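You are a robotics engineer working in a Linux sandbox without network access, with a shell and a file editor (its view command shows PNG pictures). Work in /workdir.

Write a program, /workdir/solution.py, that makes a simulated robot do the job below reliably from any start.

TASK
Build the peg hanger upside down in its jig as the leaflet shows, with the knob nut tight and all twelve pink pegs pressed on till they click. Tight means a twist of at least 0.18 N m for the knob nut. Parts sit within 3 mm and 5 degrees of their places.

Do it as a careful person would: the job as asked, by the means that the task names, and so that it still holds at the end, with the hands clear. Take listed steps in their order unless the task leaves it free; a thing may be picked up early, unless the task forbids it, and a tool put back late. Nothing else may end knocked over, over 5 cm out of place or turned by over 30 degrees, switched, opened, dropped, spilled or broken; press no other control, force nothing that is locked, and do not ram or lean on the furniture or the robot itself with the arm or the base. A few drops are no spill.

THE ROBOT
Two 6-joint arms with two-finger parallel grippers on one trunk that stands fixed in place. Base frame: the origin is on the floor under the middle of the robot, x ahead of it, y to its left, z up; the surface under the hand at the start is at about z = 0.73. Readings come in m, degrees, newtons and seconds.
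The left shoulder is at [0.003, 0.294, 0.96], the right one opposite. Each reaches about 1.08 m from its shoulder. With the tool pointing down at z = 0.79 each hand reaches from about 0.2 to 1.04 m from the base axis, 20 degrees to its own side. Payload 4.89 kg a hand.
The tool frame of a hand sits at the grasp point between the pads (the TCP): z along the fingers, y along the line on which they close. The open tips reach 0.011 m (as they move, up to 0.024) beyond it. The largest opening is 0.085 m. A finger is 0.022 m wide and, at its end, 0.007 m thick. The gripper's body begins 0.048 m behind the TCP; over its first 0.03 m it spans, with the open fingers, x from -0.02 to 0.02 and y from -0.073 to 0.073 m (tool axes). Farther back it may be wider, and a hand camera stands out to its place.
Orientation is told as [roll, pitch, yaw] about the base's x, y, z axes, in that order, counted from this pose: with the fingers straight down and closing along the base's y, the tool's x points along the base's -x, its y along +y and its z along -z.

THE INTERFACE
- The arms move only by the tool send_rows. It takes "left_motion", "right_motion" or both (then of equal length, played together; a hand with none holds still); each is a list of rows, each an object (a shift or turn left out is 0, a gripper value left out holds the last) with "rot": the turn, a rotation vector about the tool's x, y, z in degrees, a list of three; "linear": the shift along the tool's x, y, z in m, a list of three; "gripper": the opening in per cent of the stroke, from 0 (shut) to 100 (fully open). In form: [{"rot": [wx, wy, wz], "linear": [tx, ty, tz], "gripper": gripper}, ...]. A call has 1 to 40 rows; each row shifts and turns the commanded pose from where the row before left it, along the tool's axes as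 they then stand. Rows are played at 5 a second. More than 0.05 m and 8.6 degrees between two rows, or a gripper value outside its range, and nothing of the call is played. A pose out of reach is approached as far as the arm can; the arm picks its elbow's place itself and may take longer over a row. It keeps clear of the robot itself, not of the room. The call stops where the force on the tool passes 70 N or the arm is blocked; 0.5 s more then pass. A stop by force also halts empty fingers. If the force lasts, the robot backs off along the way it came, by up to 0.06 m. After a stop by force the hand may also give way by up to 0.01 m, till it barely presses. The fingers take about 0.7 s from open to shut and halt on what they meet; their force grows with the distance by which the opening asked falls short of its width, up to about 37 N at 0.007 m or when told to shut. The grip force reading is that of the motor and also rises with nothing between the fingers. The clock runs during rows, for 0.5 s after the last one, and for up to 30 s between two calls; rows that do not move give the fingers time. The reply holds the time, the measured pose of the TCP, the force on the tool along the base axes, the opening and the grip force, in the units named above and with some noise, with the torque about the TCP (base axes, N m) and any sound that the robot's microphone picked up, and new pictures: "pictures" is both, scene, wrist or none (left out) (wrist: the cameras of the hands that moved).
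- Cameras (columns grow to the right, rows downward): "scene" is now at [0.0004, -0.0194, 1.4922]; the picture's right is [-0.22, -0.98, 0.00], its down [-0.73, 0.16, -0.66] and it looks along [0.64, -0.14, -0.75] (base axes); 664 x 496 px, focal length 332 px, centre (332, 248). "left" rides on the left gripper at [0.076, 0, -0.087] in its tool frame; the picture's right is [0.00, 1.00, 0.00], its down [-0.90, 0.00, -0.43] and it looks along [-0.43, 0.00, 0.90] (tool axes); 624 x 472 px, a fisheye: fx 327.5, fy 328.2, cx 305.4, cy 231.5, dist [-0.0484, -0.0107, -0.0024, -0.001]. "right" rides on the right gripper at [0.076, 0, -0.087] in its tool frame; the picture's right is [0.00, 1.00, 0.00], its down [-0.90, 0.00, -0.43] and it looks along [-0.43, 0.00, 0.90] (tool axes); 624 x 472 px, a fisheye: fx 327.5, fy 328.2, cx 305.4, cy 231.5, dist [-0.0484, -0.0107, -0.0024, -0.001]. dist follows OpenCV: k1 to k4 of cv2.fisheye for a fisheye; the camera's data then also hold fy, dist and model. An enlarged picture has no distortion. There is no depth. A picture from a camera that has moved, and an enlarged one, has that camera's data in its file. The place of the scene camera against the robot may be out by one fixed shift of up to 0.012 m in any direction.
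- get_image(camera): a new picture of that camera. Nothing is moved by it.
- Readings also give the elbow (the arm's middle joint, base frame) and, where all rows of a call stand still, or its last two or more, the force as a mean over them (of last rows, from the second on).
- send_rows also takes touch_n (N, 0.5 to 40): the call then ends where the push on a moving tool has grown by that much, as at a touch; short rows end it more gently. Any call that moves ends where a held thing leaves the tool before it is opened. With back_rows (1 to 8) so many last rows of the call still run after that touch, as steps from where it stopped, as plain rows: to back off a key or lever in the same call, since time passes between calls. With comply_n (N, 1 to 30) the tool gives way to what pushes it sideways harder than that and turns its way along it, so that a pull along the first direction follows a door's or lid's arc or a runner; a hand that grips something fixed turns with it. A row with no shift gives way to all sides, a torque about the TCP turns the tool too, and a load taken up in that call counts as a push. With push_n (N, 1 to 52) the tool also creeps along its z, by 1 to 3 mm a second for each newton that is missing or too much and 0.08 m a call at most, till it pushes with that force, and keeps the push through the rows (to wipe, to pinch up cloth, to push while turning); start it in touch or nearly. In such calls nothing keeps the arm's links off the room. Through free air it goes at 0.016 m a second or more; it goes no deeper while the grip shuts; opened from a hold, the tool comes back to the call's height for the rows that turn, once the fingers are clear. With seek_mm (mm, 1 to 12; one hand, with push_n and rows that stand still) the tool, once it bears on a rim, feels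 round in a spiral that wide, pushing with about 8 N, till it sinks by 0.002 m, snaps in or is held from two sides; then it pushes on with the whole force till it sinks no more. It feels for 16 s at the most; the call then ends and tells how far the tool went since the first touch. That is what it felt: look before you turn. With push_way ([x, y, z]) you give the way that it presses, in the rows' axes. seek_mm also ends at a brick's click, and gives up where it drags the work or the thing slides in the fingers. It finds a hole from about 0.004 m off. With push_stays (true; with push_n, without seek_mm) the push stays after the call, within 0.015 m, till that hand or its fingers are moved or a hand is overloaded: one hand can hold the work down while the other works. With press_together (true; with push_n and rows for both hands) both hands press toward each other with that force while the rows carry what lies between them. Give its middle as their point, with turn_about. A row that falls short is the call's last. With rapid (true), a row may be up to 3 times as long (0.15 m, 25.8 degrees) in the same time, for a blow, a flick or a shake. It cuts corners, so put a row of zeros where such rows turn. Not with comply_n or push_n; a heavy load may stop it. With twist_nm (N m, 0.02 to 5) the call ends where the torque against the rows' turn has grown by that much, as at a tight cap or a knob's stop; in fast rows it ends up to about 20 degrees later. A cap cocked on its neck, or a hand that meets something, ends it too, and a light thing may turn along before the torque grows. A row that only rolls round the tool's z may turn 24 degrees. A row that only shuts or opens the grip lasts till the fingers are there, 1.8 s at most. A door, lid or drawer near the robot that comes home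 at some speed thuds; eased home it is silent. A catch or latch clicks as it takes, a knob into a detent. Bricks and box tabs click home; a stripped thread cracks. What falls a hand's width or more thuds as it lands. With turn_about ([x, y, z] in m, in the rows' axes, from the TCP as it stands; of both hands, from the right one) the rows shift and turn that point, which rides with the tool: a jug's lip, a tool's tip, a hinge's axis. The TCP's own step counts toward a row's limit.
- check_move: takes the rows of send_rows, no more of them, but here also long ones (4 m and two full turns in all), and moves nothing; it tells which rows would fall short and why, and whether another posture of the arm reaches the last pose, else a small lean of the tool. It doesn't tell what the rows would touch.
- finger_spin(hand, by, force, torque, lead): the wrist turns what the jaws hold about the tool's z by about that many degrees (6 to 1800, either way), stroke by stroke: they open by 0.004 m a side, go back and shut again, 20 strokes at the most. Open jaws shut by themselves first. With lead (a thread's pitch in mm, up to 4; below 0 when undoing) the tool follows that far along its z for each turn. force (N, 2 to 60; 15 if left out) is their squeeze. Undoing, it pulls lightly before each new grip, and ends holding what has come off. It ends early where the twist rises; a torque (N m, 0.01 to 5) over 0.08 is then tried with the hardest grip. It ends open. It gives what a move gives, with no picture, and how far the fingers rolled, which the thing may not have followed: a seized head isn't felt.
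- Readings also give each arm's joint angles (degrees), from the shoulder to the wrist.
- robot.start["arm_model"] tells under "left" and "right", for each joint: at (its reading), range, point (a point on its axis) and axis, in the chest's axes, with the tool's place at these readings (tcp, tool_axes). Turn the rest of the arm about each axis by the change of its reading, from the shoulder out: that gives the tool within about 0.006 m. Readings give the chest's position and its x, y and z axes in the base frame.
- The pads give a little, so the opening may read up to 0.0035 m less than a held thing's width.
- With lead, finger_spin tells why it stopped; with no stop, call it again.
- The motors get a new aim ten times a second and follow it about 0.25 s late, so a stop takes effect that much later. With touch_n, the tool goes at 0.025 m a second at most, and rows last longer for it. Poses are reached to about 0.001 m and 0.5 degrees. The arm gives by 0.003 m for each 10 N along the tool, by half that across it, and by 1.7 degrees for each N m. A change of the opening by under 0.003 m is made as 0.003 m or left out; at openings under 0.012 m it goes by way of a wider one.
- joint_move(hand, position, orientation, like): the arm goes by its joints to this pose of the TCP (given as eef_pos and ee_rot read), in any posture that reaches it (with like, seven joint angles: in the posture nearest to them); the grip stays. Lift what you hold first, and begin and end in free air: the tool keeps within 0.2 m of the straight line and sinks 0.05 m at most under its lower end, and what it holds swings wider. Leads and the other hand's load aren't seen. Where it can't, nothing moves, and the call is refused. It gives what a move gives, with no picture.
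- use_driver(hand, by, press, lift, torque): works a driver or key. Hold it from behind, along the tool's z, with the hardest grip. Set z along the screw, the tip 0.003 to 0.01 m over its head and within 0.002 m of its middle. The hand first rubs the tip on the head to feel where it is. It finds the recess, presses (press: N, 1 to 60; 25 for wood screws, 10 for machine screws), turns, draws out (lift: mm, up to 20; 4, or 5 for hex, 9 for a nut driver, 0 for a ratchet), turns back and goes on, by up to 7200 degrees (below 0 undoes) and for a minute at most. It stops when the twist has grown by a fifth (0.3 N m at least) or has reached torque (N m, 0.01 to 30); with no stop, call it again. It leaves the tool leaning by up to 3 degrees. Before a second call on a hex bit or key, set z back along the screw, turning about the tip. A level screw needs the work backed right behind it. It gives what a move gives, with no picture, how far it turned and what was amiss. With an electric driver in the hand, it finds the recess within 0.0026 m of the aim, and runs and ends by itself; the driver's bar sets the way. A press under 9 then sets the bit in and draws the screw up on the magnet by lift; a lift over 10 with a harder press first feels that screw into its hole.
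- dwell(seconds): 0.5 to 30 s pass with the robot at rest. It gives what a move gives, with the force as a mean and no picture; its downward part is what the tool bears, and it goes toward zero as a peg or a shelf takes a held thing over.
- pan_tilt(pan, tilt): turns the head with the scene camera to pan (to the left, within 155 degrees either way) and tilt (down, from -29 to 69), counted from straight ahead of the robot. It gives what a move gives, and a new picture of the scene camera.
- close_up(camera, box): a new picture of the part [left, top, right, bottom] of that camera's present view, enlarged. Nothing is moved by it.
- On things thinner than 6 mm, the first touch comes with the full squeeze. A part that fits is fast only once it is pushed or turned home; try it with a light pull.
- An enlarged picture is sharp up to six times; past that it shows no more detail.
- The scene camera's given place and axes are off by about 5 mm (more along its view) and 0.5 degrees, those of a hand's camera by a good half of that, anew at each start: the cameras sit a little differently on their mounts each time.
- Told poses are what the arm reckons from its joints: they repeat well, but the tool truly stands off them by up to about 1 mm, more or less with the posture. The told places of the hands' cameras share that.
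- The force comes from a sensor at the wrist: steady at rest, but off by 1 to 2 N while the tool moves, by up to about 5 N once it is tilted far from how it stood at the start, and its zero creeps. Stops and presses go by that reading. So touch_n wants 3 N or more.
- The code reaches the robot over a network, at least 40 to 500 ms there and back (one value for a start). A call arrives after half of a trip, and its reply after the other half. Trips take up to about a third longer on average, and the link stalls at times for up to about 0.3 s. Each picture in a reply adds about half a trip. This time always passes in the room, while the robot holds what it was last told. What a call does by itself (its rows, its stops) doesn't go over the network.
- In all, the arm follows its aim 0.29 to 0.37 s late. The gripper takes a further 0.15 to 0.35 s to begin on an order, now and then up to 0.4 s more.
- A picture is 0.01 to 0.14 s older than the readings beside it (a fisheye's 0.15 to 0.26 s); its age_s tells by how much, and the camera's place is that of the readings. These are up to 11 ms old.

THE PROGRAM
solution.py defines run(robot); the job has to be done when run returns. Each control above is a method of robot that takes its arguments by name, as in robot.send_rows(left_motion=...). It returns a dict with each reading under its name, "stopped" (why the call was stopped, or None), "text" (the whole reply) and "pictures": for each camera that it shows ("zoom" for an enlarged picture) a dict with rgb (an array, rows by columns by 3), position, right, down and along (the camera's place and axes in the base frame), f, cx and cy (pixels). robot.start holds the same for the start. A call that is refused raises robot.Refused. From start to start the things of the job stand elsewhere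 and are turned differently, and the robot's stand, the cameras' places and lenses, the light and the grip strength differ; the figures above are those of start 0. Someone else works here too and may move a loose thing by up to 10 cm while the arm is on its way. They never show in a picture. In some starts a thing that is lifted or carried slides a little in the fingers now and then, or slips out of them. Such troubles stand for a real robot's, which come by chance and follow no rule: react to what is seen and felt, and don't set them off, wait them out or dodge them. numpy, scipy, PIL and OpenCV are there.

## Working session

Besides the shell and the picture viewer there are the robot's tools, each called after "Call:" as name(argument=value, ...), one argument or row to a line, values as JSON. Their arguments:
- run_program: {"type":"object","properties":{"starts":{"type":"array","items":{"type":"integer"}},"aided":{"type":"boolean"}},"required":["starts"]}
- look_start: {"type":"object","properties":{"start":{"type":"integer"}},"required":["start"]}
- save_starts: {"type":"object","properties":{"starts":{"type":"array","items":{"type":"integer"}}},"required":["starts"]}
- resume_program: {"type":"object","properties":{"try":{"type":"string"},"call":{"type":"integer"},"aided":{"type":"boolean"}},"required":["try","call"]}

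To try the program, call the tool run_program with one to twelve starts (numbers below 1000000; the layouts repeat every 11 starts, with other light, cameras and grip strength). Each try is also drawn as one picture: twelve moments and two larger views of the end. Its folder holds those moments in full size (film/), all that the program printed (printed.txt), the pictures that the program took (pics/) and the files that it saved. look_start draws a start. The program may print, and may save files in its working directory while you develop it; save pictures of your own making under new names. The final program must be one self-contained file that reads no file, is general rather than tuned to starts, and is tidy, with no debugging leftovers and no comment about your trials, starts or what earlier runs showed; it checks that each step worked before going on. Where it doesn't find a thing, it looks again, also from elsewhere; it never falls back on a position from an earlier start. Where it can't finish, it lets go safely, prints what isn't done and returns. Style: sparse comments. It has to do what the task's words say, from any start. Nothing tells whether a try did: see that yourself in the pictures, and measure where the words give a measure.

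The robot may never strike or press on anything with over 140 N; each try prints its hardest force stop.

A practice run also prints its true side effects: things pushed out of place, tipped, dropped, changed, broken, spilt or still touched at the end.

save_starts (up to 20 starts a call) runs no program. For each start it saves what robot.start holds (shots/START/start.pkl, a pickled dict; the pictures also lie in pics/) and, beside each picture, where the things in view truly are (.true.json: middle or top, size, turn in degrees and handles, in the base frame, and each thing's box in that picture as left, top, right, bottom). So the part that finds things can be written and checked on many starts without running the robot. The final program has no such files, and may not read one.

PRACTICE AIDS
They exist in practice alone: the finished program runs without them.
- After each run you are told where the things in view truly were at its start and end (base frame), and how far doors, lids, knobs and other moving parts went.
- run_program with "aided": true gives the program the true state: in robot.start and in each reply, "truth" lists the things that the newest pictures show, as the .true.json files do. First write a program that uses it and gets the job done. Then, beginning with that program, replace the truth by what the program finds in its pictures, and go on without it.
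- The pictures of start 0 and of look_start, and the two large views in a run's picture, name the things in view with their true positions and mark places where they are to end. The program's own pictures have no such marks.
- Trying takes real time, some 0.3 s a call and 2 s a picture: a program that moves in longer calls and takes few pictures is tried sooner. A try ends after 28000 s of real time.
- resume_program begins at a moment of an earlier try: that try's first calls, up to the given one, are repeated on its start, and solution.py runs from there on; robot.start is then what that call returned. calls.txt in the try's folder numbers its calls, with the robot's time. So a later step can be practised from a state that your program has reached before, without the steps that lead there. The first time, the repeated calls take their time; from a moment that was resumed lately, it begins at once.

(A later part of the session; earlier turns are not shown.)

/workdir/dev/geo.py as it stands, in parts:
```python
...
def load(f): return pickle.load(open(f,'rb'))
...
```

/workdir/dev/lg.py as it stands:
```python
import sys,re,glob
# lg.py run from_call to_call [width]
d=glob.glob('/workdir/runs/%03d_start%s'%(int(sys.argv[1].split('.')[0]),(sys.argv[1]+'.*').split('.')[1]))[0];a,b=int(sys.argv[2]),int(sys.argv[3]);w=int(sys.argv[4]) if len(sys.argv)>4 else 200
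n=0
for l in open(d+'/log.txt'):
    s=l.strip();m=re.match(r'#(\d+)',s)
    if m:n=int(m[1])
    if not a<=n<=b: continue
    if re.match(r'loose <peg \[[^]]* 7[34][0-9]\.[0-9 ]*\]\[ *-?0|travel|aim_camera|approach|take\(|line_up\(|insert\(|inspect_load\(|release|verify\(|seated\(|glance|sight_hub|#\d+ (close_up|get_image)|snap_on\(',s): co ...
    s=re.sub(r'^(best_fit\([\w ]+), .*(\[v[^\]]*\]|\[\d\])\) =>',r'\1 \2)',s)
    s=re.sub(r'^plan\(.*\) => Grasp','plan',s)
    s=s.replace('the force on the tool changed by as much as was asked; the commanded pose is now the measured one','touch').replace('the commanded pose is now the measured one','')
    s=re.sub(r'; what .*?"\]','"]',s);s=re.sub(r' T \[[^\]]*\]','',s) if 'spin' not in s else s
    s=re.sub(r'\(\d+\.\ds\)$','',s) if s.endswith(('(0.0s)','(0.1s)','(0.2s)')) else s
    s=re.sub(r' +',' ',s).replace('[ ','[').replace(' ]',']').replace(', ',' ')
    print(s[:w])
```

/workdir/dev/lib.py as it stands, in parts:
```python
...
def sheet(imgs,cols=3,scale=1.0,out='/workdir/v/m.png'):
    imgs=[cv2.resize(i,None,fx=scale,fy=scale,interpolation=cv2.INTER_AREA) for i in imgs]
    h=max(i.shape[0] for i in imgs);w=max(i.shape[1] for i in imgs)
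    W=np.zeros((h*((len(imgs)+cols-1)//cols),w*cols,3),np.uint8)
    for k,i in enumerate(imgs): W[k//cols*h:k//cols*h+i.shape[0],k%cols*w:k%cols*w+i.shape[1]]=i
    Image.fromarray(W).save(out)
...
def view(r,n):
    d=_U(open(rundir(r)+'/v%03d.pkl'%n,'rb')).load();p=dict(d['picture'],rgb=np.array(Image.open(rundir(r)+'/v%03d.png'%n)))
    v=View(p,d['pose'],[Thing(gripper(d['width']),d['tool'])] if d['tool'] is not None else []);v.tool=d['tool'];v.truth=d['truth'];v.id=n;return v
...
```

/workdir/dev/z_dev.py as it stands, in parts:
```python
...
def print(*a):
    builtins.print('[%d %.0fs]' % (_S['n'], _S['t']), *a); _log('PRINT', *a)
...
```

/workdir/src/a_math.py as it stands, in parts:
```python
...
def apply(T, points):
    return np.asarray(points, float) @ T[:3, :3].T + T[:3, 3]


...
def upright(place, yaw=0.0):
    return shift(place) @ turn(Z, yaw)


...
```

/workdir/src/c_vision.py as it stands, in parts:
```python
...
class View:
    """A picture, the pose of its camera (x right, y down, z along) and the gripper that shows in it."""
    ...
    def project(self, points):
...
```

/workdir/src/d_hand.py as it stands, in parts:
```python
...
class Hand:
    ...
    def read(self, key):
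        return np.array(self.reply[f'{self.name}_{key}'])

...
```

View /workdir/v/m.png

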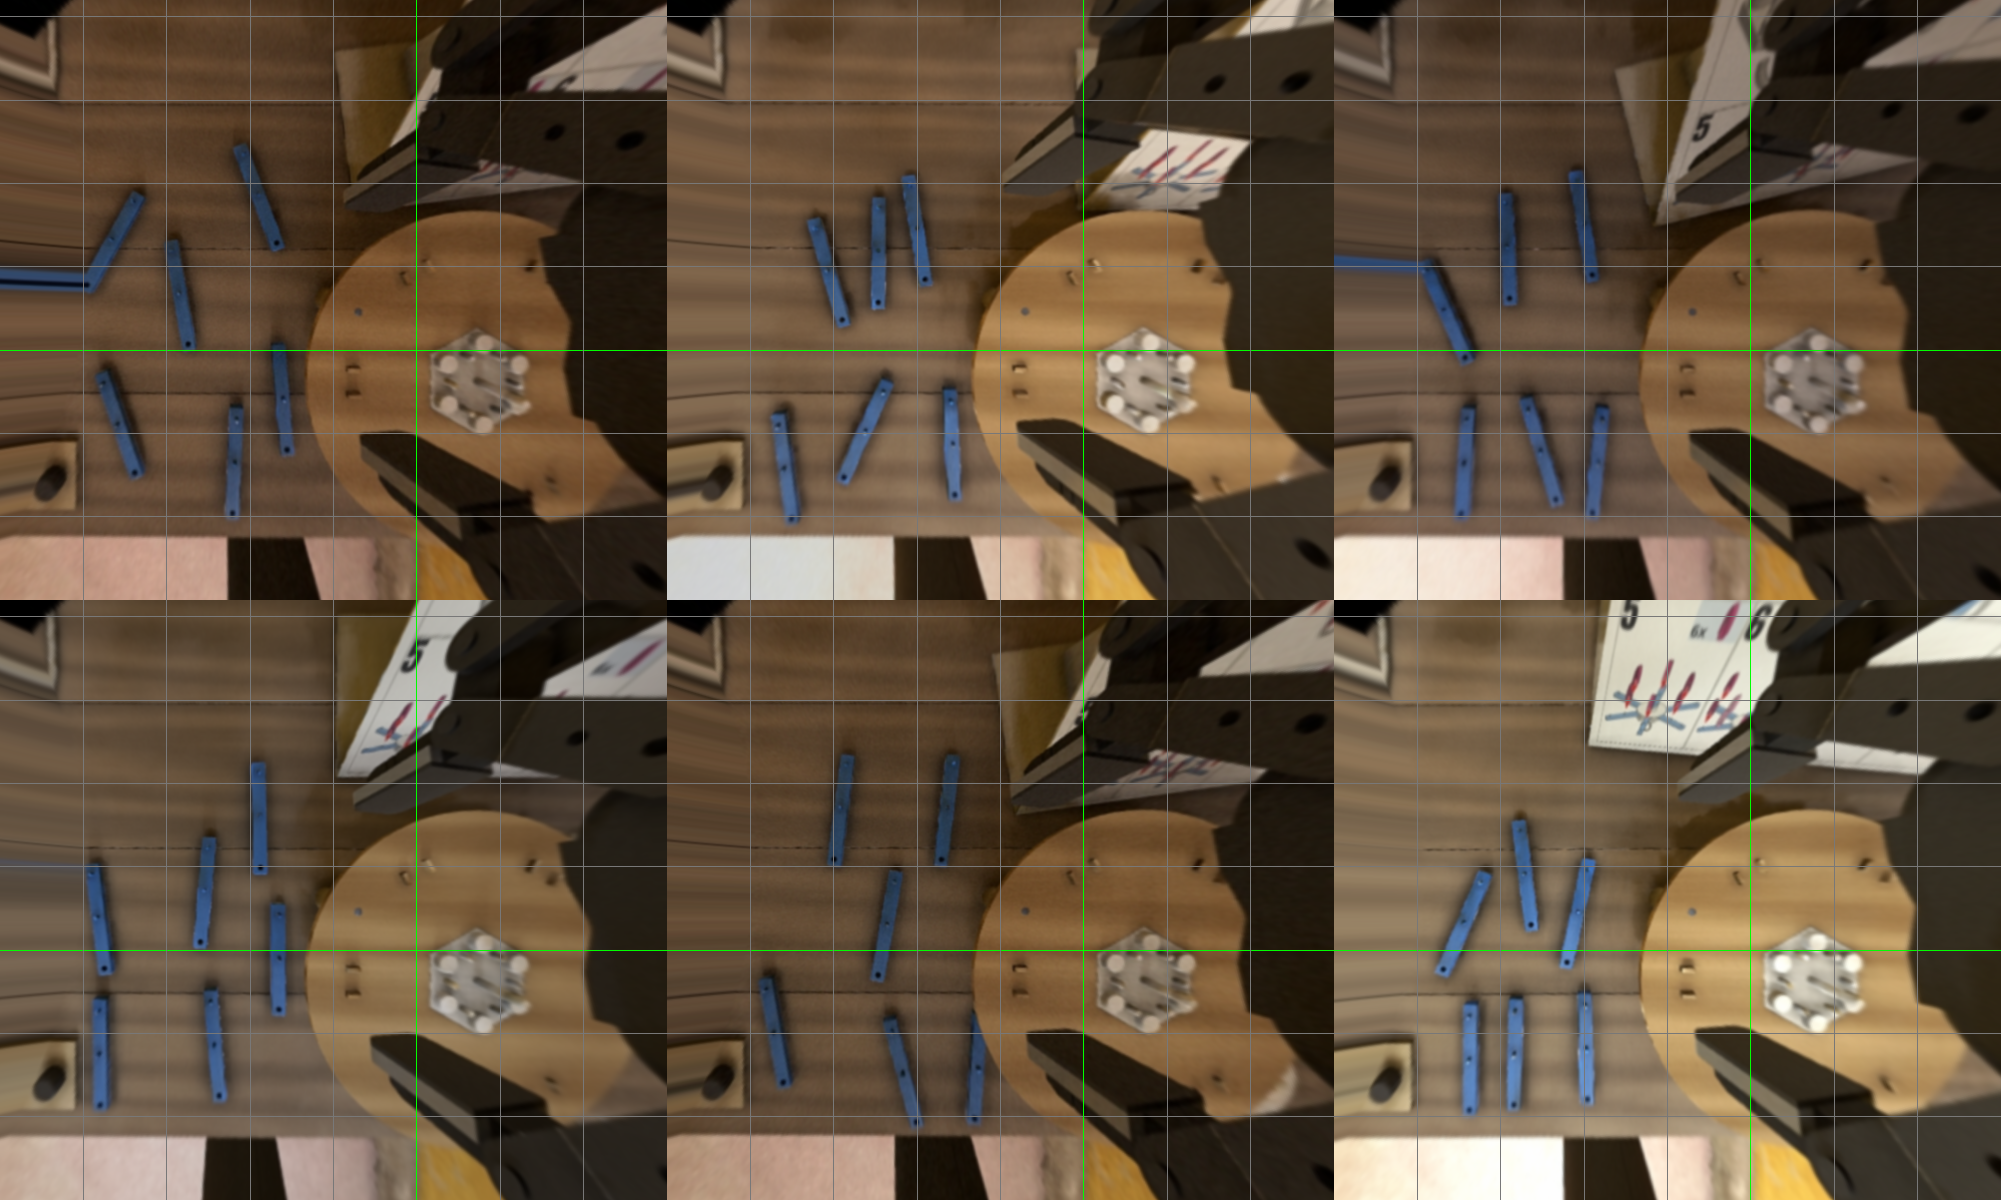

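```bash
cd /workdir && ls runs | tail -12; ls shots | head -40; cat > /tmp/a.py <<'E'
import json,glob,numpy as np
for s in range(11):
    f=glob.glob(f'/workdir/shots/{s}/**/*scene*.true.json',recursive=True)
    d=json.load(open(f[0]))
    things=d if isinstance(d,list) else d.get('things',d)
    if s==0: print(things[:3])
    hub=[t for t in things if 'hub' in t['name']][0]
    c=np.array(hub.get('centre',hub.get('middle')))
    print(s,c)
    for t in things:
        if 'peg' in t['name'] and 'rack' not in t['name']: continue
        p=np.array(t.get('centre',t.get('middle',t.get('top'))))-c
        print('   ',t['name'][:28],np.round(p[:2]*1000).astype(int),int(np.hypot(*p[:2])*1000),t.get('turn',t.get('yaw')),end=';')
    print()
E
python3 /tmp/a.py
```

```text
008_start0
009_start0
010_start0
011_start0
012_start0
014_start0
015_start1
015_start2
015_start3
015_start4
015_start6
015_start7
0
1
10
11
12
13
14
15
16
17
18
19
2
20
21
22
23
24
25
26
27
28
29
3
30
4
5
6
7
8
9
[{'name': 'hanger arm', 'centre': [0.394, 0.041, 0.739], 'size': [0.13, 0.016, 0.018], 'yaw': -21.0, 'tilt': 0, 'foot_top_z': [0.73, 0.748], 'box': [258, 314, 279, 367]}, {'name': 'hanger arm', 'centre': [0.423, 0.141, 0.739], 'size': [0.13, 0.016, 0.018], 'yaw': -8.0, 'tilt': 0, 'foot_top_z': [0.73, 0.748], 'box': [219, 312, 234, 364]}, {'name': 'hanger arm', 'centre': [0.435, 0.232, 0.739], 'size': [0.13, 0.016, 0.018], 'yaw': 15.0, 'tilt': 0, 'foot_top_z': [0.73, 0.748], 'box': [178, 316, 198, 365]}]
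0 [ 0.371 -0.33   0.738]
    hanger arm [ 23 371] 371 -21.0;    hanger arm [ 52 471] 473 -8.0;    hanger arm [ 64 562] 565 15.0;    hanger arm [202 362] 414 8.0;    hanger arm [315 463] 559 23.0;    hanger arm [270 554] 616 19.0;    hub cover [0 0] 0 -73.0;    knob nut [   3 -188] 188 -118.0;
1 [ 0.382 -0.293  0.738]
    hanger arm [ 11 372] 372 -2.0;    hanger arm [ 85 316] 327 5.0;    hanger arm [ 54 506] 508 19.0;    hanger arm [320 344] 469 21.0;    hanger arm [206 436] 482 10.0;    hanger arm [268 516] 581 -29.0;    hub cover [0 0] 0 -86.0;    knob nut [  53 -197] 204 -67.0;
2 [ 0.383 -0.334  0.738]
    hanger arm [ 31 353] 354 3.0;    hanger arm [ 46 455] 457 -24.0;    hanger arm [  2 548] 548 8.0;    hanger arm [279 395] 483 10.0;    hanger arm [253 440] 507 0.0;    hanger arm [231 498] 548 16.0;    hub cover [0 0] 0 -117.0;    knob nut [  47 -152] 159 -95.0;
3 [ 0.402 -0.303  0.738]
    hanger arm [ -9 349] 349 -6.0;    hanger arm [  4 414] 414 17.0;    hanger arm [-10 503] 503 -3.0;    hanger arm [266 364] 450 9.0;    hanger arm [240 453] 512 3.0;    hanger arm [166 526] 551 24.0;    hub cover [0 0] 0 -82.0;    knob nut [ -62 -194] 203 -56.0;
4 [ 0.452 -0.374  0.738]
    hanger arm [111 351] 368 0.0;    hanger arm [ 11 425] 425 5.0;    hanger arm [  0 558] 558 1.0;    hanger arm [275 374] 464 1.0;    hanger arm [188 438] 476 -5.0;    hanger arm [157 561] 582 8.0;    hub cover [0 0] 0 -84.0;    knob nut [ -11 -142] 142 -58.0;
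5 [ 0.386 -0.36   0.738]
    hanger arm [ 12 366] 366 14.0;    hanger arm [ 36 441] 442 -5.0;    hanger arm [ 17 526] 526 -31.0;    hanger arm [273 405] 488 24.0;    hanger arm [299 493] 576 -1.0;    hanger arm [183 562] 591 -8.0;    hub cover [0 0] 0 -97.0;    knob nut [ 10 -91] 91 -82.0;
6 [ 0.37  -0.344  0.738]
    hanger arm [ 15 334] 334 -4.0;    hanger arm [  9 420] 420 15.0;    hanger arm [ 56 570] 572 10.0;    hanger arm [316 370] 486 -7.0;    hanger arm [181 440] 475 -10.0;    hanger arm [315 494] 585 -7.0;    hub cover [0 0] 0 -88.0;    knob nut [   7 -113] 113 -114.0;
7 [ 0.419 -0.309  0.738]
    hanger arm [-10 368] 368 1.0;    hanger arm [-16 451] 451 -1.0;    hanger arm [-22 503] 503 -1.0;    hanger arm [148 377] 405 -13.0;    hanger arm [192 438] 478 7.0;    hanger arm [137 510] 528 -24.0;    hub cover [0 0] 0 -99.0;    knob nut [ -80 -163] 181 -88.0;
8 [ 0.392 -0.357  0.738]
    hanger arm [-11 404] 404 11.0;    hanger arm [ -6 498] 498 6.0;    hanger arm [ 74 588] 592 -2.0;    hanger arm [261 421] 495 19.0;    hanger arm [207 501] 542 12.0;    hanger arm [239 554] 603 2.0;    hub cover [0 0] 0 -86.0;    knob nut [  -6 -134] 134 -87.0;
9 [ 0.412 -0.319  0.738]
    hanger arm [ -1 379] 379 -9.0;    hanger arm [ -8 454] 454 21.0;    hanger arm [125 553] 566 6.0;    hanger arm [169 384] 419 5.0;    hanger arm [199 436] 479 7.0;    hanger arm [229 488] 539 -5.0;    hub cover [0 0] 0 -92.0;    knob nut [  18 -106] 107 -67.0;
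10 [ 0.384 -0.388  0.738]
    hanger arm [ 33 423] 424 -11.0;    hanger arm [ 17 501] 501 20.0;    hanger arm [ 35 601] 602 -3.0;    hanger arm [279 426] 509 -21.0;    hanger arm [248 518] 574 22.0;    hanger arm [203 606] 639 29.0;    hub cover [0 0] 0 -79.0;    knob nut [  58 -107] 121 -62.0;
```

```bash
cd /workdir && cat > /tmp/a.py <<'E'
exec(open('/workdir/dev/lib.py').read())
ims=[]
for s in range(12):
    d=pickle.load(open(f'/workdir/shots/{s}/start.pkl','rb'))
    ims.append(d['pictures']['scene']['rgb'][40:440,100:600])
sheet(ims,4)
f=glob.glob(f'/workdir/shots/0/**/*scene*.true.json',recursive=True)
print([(t['name'],t['centre'],t['size'],t['yaw']) for t in json.load(open(f[0])) if 'arm' not in t['name']])
E
python3 /tmp/a.py
```

```text
Traceback (most recent call last):
  File "/tmp/a.py", line 8, in <module>
    print([(t['name'],t['centre'],t['size'],t['yaw']) for t in json.load(open(f[0])) if 'arm' not in t['name']])
                                                                                                     ~^^^^^^^^
TypeError: string indices must be integers, not 'str'
```

View /workdir/v/m.png

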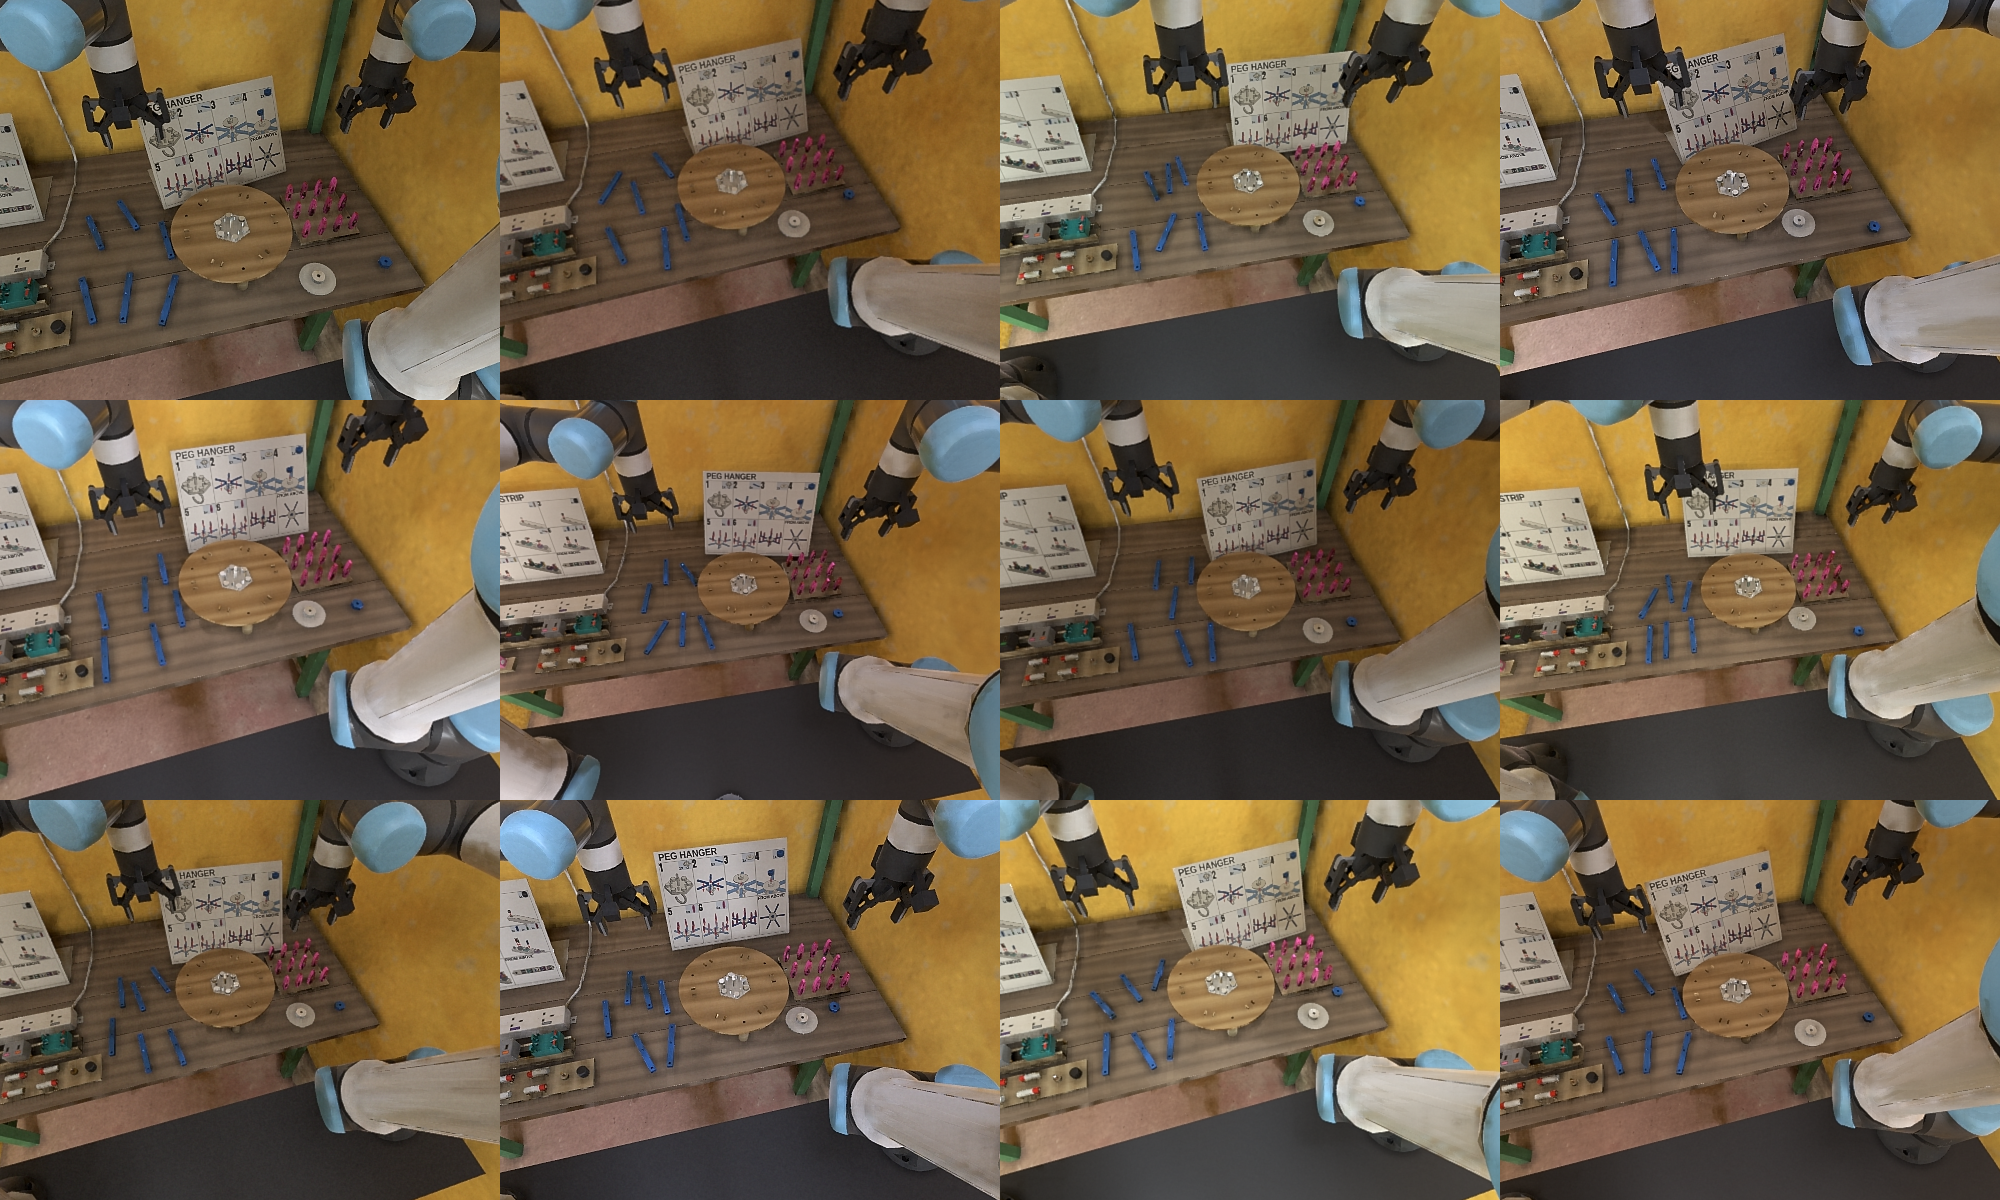

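```bash
cd /workdir && cat > /tmp/a.py <<'E'
exec(open('/workdir/dev/lib.py').read())
obs={9:[(254,92),(387,78),(389,171),(270,188)],5:[(303,112),(420,113),(412,194),(305,194)]}
V={s:View(pickle.load(open(f'/workdir/shots/{s}/start.pkl','rb'))['pictures']['scene']) for s in obs}
def corners(W,H,t): 
    u=np.array([np.sin(t),0,np.cos(t)])*H
    return np.array([u+Y*W/2,u-Y*W/2,-Y*W/2,Y*W/2])
def f(x):
    r=[]
    for k,s in enumerate(obs):
        P=upright((x[3+3*k],x[4+3*k],0.735),x[5+3*k])
        r.append(V[s].project(apply(P,corners(*x[:3])))-obs[s])
    return np.ravel(r)
r=least_squares(f,[.35,.27,.4,.75,-.14,0,.75,-.14,0]);print(r.x.round(4).tolist(),np.degrees(r.x[2]),r.fun)
f=glob.glob(f'/workdir/shots/0/**/*scene*.true.json',recursive=True)
d=json.load(open(f[0]));print(d.keys())
print([(t['name'],t['centre'],t['size'],t['yaw']) for t in d['things'] if 'arm' not in t['name']])
E
python3 /tmp/a.py; grep -n "side effect\|Side" runs/015_start6/*.txt | head -3; ls runs/015_start6 | grep -v "^v\|^job"
```

```text
[0.4256, 0.294, 0.6077, 0.76, -0.1868, -1.5079, 0.7365, -0.2485, -9.8506] 34.82117102140517 [-1.66 -0.58  0.26 -0.36  1.66  0.37 -0.01 -0.22  0.78  1.   -0.5   0.4  -1.6   0.01  1.29 -0.47]
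dict_keys(['time_s', 'things'])
[('hub cover', [0.371, -0.33, 0.738], [0.092, 0.092, 0.017], -73.0), ('knob nut', [0.374, -0.518, 0.738], [0.033, 0.033, 0.016], -118.0), ('hanger peg', [0.5, -0.343, 0.771], [0.016, 0.014, 0.062], -90.0), ('hanger peg', [0.5, -0.389, 0.771], [0.016, 0.014, 0.062], -90.0), ('hanger peg', [0.5, -0.435, 0.771], [0.016, 0.014, 0.062], -90.0), ('hanger peg', [0.5, -0.481, 0.771], [0.016, 0.014, 0.062], -90.0), ('hanger peg', [0.57, -0.343, 0.771], [0.016, 0.014, 0.062], -90.0), ('hanger peg', [0.57, -0.389, 0.771], [0.016, 0.014, 0.062], -90.0), ('hanger peg', [0.57, -0.435, 0.771], [0.016, 0.014, 0.062], -90.0), ('hanger peg', [0.57, -0.481, 0.771], [0.016, 0.014, 0.062], -90.0)]
calls.txt
film
film.png
log.txt
pics
printed.txt
solution.py
```

```bash
cd /workdir && for s in 1 2 3 4 6 7; do echo == $s; head -8 runs/015_start$s/printed.txt | cut -c1-150; done; grep -n "PRINT" runs/015_start6/log.txt | head -3; python3 dev/lg.py 15.6 36 70 170
```

```text
== 1
[390 946s] end, cpu 100
== 2
[61 180s] Trying again: the arm slipped out of the fingers.
[377 944s] end, cpu 124
== 3
[371 934s] end, cpu 110
== 4
[106 314s] Trying again: no way was found to take the arm.
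[112 330s] Trying again: no way was found to take the arm.
[119 351s] Trying again: no way was found to take the arm.
[126 373s] Trying again: no way was found to take the arm.
[132 386s] Trying again: no way was found to take the arm.
[139 407s] Trying again: no way was found to take the arm.
[145 418s] Trying again: no way was found to take the arm.
[152 440s] Trying again: no way was found to take the arm.
== 6
[100 271s] Trying again: the arm was not gripped.
[112 295s] Trying again: no way was found to take the arm.
[126 334s] Trying again: no way was found to take the arm.
[140 376s] Trying again: no way was found to take the arm.
[154 415s] Trying again: no way was found to take the arm.
[168 457s] Trying again: no way was found to take the arm.
[182 498s] Trying again: no way was found to take the arm.
[196 540s] Trying again: no way was found to take the arm.
== 7
[366 980s] end, cpu 95
428:  PRINT Trying again: the arm was not gripped.
513:  PRINT Trying again: no way was found to take the arm.
604:  PRINT Trying again: no way was found to take the arm.
#36 l 10 t 110.3 [0.613 0.0301 0.9657] [-10.3 10.7 -92.7] F [0.03 -0.02 0.18] w 0.0848 0.0
#38 l 8 t 113.2 [0.5464 0.1532 0.977] [-0.3 0.2 -89.9] F [0.12 0.25 0.0] w 0.0848 0.1
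#40 l 8 t 116.1 [0.4611 0.0402 0.9679] [10.1 8.9 -87.3] F [-0.08 0.18 0.81] w 0.0848 0.1
find_lying([v37 v39 v41] arm)
best_fit(arm [v37 v39 v41]) [0.8845 [425.7 226.9 729.][-0.1 0.1 10.2]] (2.4s)
best_fit(arm [v37 v39 v41]) [0.8843 [425.7 226.9 729.][-0. 0.1 10.2]] (0.5s)
best_fit(arm [v37 v39 v41]) [0.8935 [685.5 150.4 729.8][1.5 -0.4 -7.2]] (2.4s)
best_fit(arm [v37 v39 v41]) [0.8944 [685.5 150.2 729.8][0.1 -0.2 -7.3]] (0.5s)
best_fit(arm [v37 v39 v41]) [0.8887 [551. 95.8 729.6][-5.6 -0.1 -10.]] (2.4s)
best_fit(arm [v37 v39 v41]) [0.8833 [551. 96.5 729.5][-0.4 -0. -9.9]] (0.5s)
best_fit(arm [v37 v39 v41]) [0.8676 [378.8 76.7 729.3][0.4 -0.6 15.2]] (2.4s)
best_fit(arm [v37 v39 v41]) [0.8668 [378.9 76.7 729.4][0.1 -0.3 15.2]] (0.5s)
best_fit(arm [v37 v39 v41]) [0.8758 [685.4 26.5 730.2][0.8 0.2 -6.8]] (2.3s)
best_fit(arm [v37 v39 v41]) [0.8752 [685.6 26.3 729.8][0. 0.1 -6.8]] (0.5s)
best_fit(arm [v37 v39 v41]) [0.881 [384.6 -10.4 728.6][-3.5 0.6 -4.]] (2.3s)
best_fit(arm [v37 v39 v41]) [0.8872 [384.7 -9.8 728.9][-0.1 0.1 -3.7]] (0.5s)
best_fit(arm [v37 v39 v41]) [0.8844 [425.7 226.9 729.][-0.1 0.1 10.2]] (2.4s)
best_fit(arm [v37 v39 v41]) [0.8843 [425.7 226.9 729.][-0. 0.1 10.2]] (0.5s)
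best_fit(arm [v37 v39 v41]) [0.8935 [685.5 150.4 729.8][1.5 -0.4 -7.2]] (2.4s)
best_fit(arm [v37 v39 v41]) [0.8945 [685.5 150.2 729.8][0.1 -0.2 -7.3]] (0.5s)
best_fit(arm [v37 v39 v41]) [0.8885 [551. 95.8 729.6][-5.6 -0.1 -10.]] (2.4s)
best_fit(arm [v37 v39 v41]) [0.8833 [551. 96.5 729.5][-0.4 -0. -9.9]] (0.5s)
best_fit(arm [v37 v39 v41]) [0.8682 [378.8 76.7 729.3][0.4 -0.6 15.2]] (2.4s)
best_fit(arm [v37 v39 v41]) [0.8669 [378.9 76.7 729.4][0.1 -0.3 15.2]] (0.5s)
best_fit(arm [v37 v39 v41]) [0.8754 [685.4 26.5 730.2][0.8 0.1 -6.8]] (2.6s)
best_fit(arm [v37 v39 v41]) [0.875 [685.6 26.3 729.8][0. 0.1 -6.8]] (0.5s)
loose <cover [370.5 -344.4 731.3][0.7 -0.1 71.1]>
loose <knob nut [377.1 -456.8 729.6][0.2 0. 64.]>
loose <arm [685.5 150.2 729.8][0.1 -0.2 -7.3]>
loose <arm [384.7 -9.8 728.9][-0.1 0.1 -3.7]>
loose <arm [425.7 226.9 729.][-0. 0.1 10.2]>
loose <arm [551. 96.5 729.5][-0.4 -0. -9.9]>
loose <arm [685.6 26.3 729.8][0. 0.1 -6.8]>
loose <arm [378.9 76.7 729.4][0.1 -0.3 15.2]>
take_stock()
loose <cover [370.5 -344.4 731.3][0.7 -0.1 71.1]>
loose <knob nut [377.1 -456.8 729.6][0.2 0. 64.]>
loose <arm [685.5 150.2 729.8][0.1 -0.2 -7.3]>
loose <arm [384.7 -9.8 728.9][-0.1 0.1 -3.7]>
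loose <arm [425.7 226.9 729.][-0. 0.1 10.2]>
loose <arm [551. 96.5 729.5][-0.4 -0. -9.9]>
loose <arm [685.6 26.3 729.8][0. 0.1 -6.8]>
loose <arm [378.9 76.7 729.4][0.1 -0.3 15.2]>
fill([6])
fit_part([6])
choose([6])
plan(left <arm [551. 96.5 729.5][-0.4 -0. -9.9]> tool [551. 96.6 755.3][-0.4 0. -9.9] lean 0 open 0.034 aside [0. 0. 22.] -> seat [519.9 -224.9 809.5][0. 0. -89.9]) (0.5s
choose => Grasp(left <arm [551. 96.5 729.5][-0.4 -0. -9.9]> tool [551. 96.6 755.3][-0.4 0. -9.9] lean 0 open 0.034 aside [0. 0. 22.] -> seat [519.9 -224.9 809.5][0. 0. -8
#42 l 19 t 151.9 [0.5514 0.0968 0.8185] [-0.5 0.1 -9.9] F [0.47 0.16 0.11] w 0.034 0.1
best_fit(arm [v43]) [0.9349 [551. 96.4 729.1][-0.4 -0. -10.]] 
plan(left <arm [551. 96.4 729.1][-0.4 -0. -10.]> tool [551. 96.6 754.9][-0.4 0. -10.] lean 0 open 0.034 aside [0. 0. 22.] -> seat [519.9 -224.9 809.5][0. 0. -89.9]) 
seize(Grasp(left <arm [551. 96.4 729.1][-0.4 -0. -10.]> tool [551. 96.6 754.9][-0.4 0. -10.] lean 0 open 0.034 aside [0. 0. 22.] -> seat [519.9 -224.9 809.5][0. 0. -89.9]
#44 l 1 t 153.6 [0.5514 0.0965 0.8086] [-0.5 0.1 -9.9] F [0.2 0.1 0.3] w 0.034 0.0
#45 l 8 {'touch_n': 6} t 156.7 [0.5512 0.0967 0.7564] [-0.5 0.1 -9.9] F [0.2 -0.1 0.4] w 0.034 0.1
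#46 l 1 t 158.4 [0.5511 0.0968 0.7565] [-0.5 0.1 -9.9] F [0.12 -0.13 0.58] w 0.016 34.8
#47 l 3 t 159.8 [0.551 0.0967 0.7789] [-0.5 0.1 -9.9] F [0.1 0.1 -0.7] w 0.016 34.9
#48 l 17 t 164.2 [0.521 -0.2249 0.864] [-0.1 0.1 -89.6] F [0.28 -0.14 0.04] w 0.016 34.2
best_fit(arm [v49]) [0.8773 [520.4 -225.6 835.8][-0.1 -0.4 -89.6]] (0.4s)
load <arm [-0.9 -0.1 27.1][180. 0.5 180.]> moved [0.3 -0.1 -0.8][-0. -0.4 0.] TRUE err [-0.6 -0.5 -1.2] tilt 0/0.4
line_up => [520. -224.3 836.6][180. -0.5 90.] (0.6s)
#50 l 2 t 166.4 [0.5212 -0.2245 0.856] [0.0 0.6 -89.6] F [0.6 0.2 0.3] w 0.016 34.9
#51 l 12 {'touch_n': 5} t 169.6 [0.5205 -0.2243 0.8371] [-0.1 0.5 -89.7] F [-0.6 0.5 1.7] w 0.016 34.7 STOP ["stopped in row 12 (left hand): the force on the tool changed
#52 l 1 t 171.3 [0.5216 -0.2243 0.8372] [-0.1 0.5 -89.7] F [-0.62 0.13 0.72] w 0.026 0.2
#53 l 5 t 173.2 [0.5215 -0.224 0.8872] [-0.1 0.5 -89.7] F [0.07 0.27 -0.31] w 0.026 0.2
examine(left <arm [519.9 -224.9 809.5][0. 0. -89.9]>)
best_fit(arm [v54]) [0.9114 [520.6 -224.4 809.5][0.2 0.4 -90.1]] 
examine => [520.6 -224.4 809.5][0.2 0.4 -90.1] 
off [-0.5 0.7 0.][0.2 0.4 -0.1] TRUE err [-0.4 -0.5 -0.5] tilt 0/0.5
fit_part([5])
choose([5])
plan(left <arm [378.9 76.7 729.4][0.1 -0.3 15.2]> tool [378.9 76.7 754.8][0.1 0. 15.2] lean 0 open 0.034 aside [0. 0. 22.] -> seat [593.4 -182.3 809.5][0. 0. -29.9]) (0.3
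choose => Grasp(left <arm [378.9 76.7 729.4][0.1 -0.3 15.2]> tool [378.9 76.7 754.8][0.1 0. 15.2] lean 0 open 0.034 aside [0. 0. 22.] -> seat [593.4 -182.3 809.5][0. 0. -
#55 l 18 t 178.9 [0.3803 0.0773 0.8181] [0.3 0.0 15.0] F [0.52 -0.03 -0.05] w 0.034 0.1
best_fit(arm [v56]) [0.9251 [378.8 76.5 729.1][0.1 -0.1 15.]] 
plan(left <arm [378.8 76.5 729.1][0.1 -0.1 15.]> tool [378.8 76.5 754.8][0.1 0. 15.] lean 0 open 0.034 aside [0. 0. 22.] -> seat [593.4 -182.3 809.5][0. 0. -29.9]) 
seize(Grasp(left <arm [378.8 76.5 729.1][0.1 -0.1 15.]> tool [378.8 76.5 754.8][0.1 0. 15.] lean 0 open 0.034 aside [0. 0. 22.] -> seat [593.4 -182.3 809.5][0. 0. -29.9])
#57 l 1 t 180.6 [0.3791 0.0764 0.808] [0.3 0.0 15.0] F [0.4 0.3 0.7] w 0.034 0.1
#58 l 8 {'touch_n': 6} t 183.7 [0.3796 0.0764 0.7566] [0.3 0.0 15.0] F [0.6 -0.2 0.6] w 0.034 0.0
#59 l 1 t 185.2 [0.3796 0.0764 0.7566] [0.3 0.0 15.0] F [0.24 -0.14 0.71] w 0.016 34.8
#60 l 3 t 186.7 [0.3796 0.0764 0.7784] [0.3 0.0 15.0] F [0.7 0.2 -0.7] w 0.016 34.0
#61 l 16 t 190.8 [0.5939 -0.183 0.8657] [-0.2 -0.2 -30.1] F [0.61 -0.21 -0.02] w 0.016 35.1
best_fit(arm [v62]) [0.8988 [593.5 -182.9 837.4][-0.2 -0.3 -29.9]] (0.5s)
load <arm [0. 0.1 27.2][-180. 0.1 179.8]> moved [0.3 0.1 -0.8][0. -0. 0.2] TRUE err [0.5 0.1 -1.6] tilt 1/0.4
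line_up => [593.4 -182.5 836.6][-180. -0.1 149.9] (0.6s)
#63 l 2 t 192.9 [0.594 -0.1828 0.8578] [-0.2 -0.2 -30.1] F [0.5 -0.1 0.4] w 0.016 34.3
#64 l 12 {'touch_n': 5} t 196.2 [0.594 -0.1831 0.8371] [-0.2 0.0 -30.1] F [0.4 0.2 4.2] w 0.016 35.2
#65 l 1 t 197.7 [0.5942 -0.183 0.835] [-0.2 -0.1 -30.1] F [0.1 0.05 1.84] w 0.026 0.0
#66 l 5 t 199.6 [0.5942 -0.1828 0.8856] [-0.2 0.0 -30.1] F [0.12 0.08 -0.09] w 0.026 0.1
examine(left <arm [593.4 -182.3 809.5][0. 0. -29.9]>)
best_fit(arm [v67]) [0.9275 [593.4 -182.5 809.6][-0.1 0.4 -30.1]] 
examine => [593.4 -182.5 809.6][-0.1 0.4 -30.1] 
off [-0. -0.1 0.1][-0.1 0.4 -0.1] TRUE err [-0.6 0.5 -0.4] tilt 0/0.4
fit_part([4])
choose([4])
plan(left <arm [685.5 150.2 729.8][0.1 -0.2 -7.3]> tool [685.5 150.2 755.4][0.1 0. -7.3] lean 0 open 0.034 aside [0. 0. 22.] -> seat [446.2 -182.5 809.5][0. 0. -149.9]) (
choose => Grasp(left <arm [685.5 150.2 729.8][0.1 -0.2 -7.3]> tool [685.5 150.2 755.4][0.1 0. -7.3] lean 0 open 0.034 aside [0. 0. 22.] -> seat [446.2 -182.5 809.5][0. 0.
#68 l 14 t 204.2 [0.6855 0.1507 0.8193] [0.4 -0.2 -7.2] F [0.4 -0.05 0.22] w 0.034 0.1
best_fit(arm [v69]) [0.9372 [685.2 150.2 729.5][0.2 -0. -7.4]] 
plan(left <arm [685.2 150.2 729.5][0.2 -0. -7.4]> tool [685.2 150.2 755.2][0.2 0. -7.4] lean 0 open 0.034 aside [0. 0. 22.] -> seat [446.2 -182.5 809.5][0. 0. -149.9]) 
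seize(Grasp(left <arm [685.2 150.2 729.5][0.2 -0. -7.4]> tool [685.2 150.2 755.2][0.2 0. -7.4] lean 0 open 0.034 aside [0. 0. 22.] -> seat [446.2 -182.5 809.5][0. 0. -149
#70 l 1 t 206.0 [0.6856 0.1496 0.809] [0.4 -0.2 -7.2] F [0.2 -0.3 0.4] w 0.034 0.0
```

```bash
cd /workdir && ls runs/015_start6/v1[01]*.png | tr '\n' ' '; cat > /tmp/a.py <<'E'
exec(open('/workdir/dev/lib.py').read())
ns=[int(f[-7:-4]) for f in sorted(glob.glob('runs/015_start6/v10*.png'))][:3]
sheet([view('15.6',n).rgb for n in ns],3)
E
python3 /tmp/a.py
```

```text
runs/015_start6/v102.png runs/015_start6/v104.png runs/015_start6/v106.png runs/015_start6/v108.png runs/015_start6/v110.png runs/015_start6/v112.png runs/015_start6/v115.png runs/015_start6/v117.png runs/015_start6/v119.png 
```

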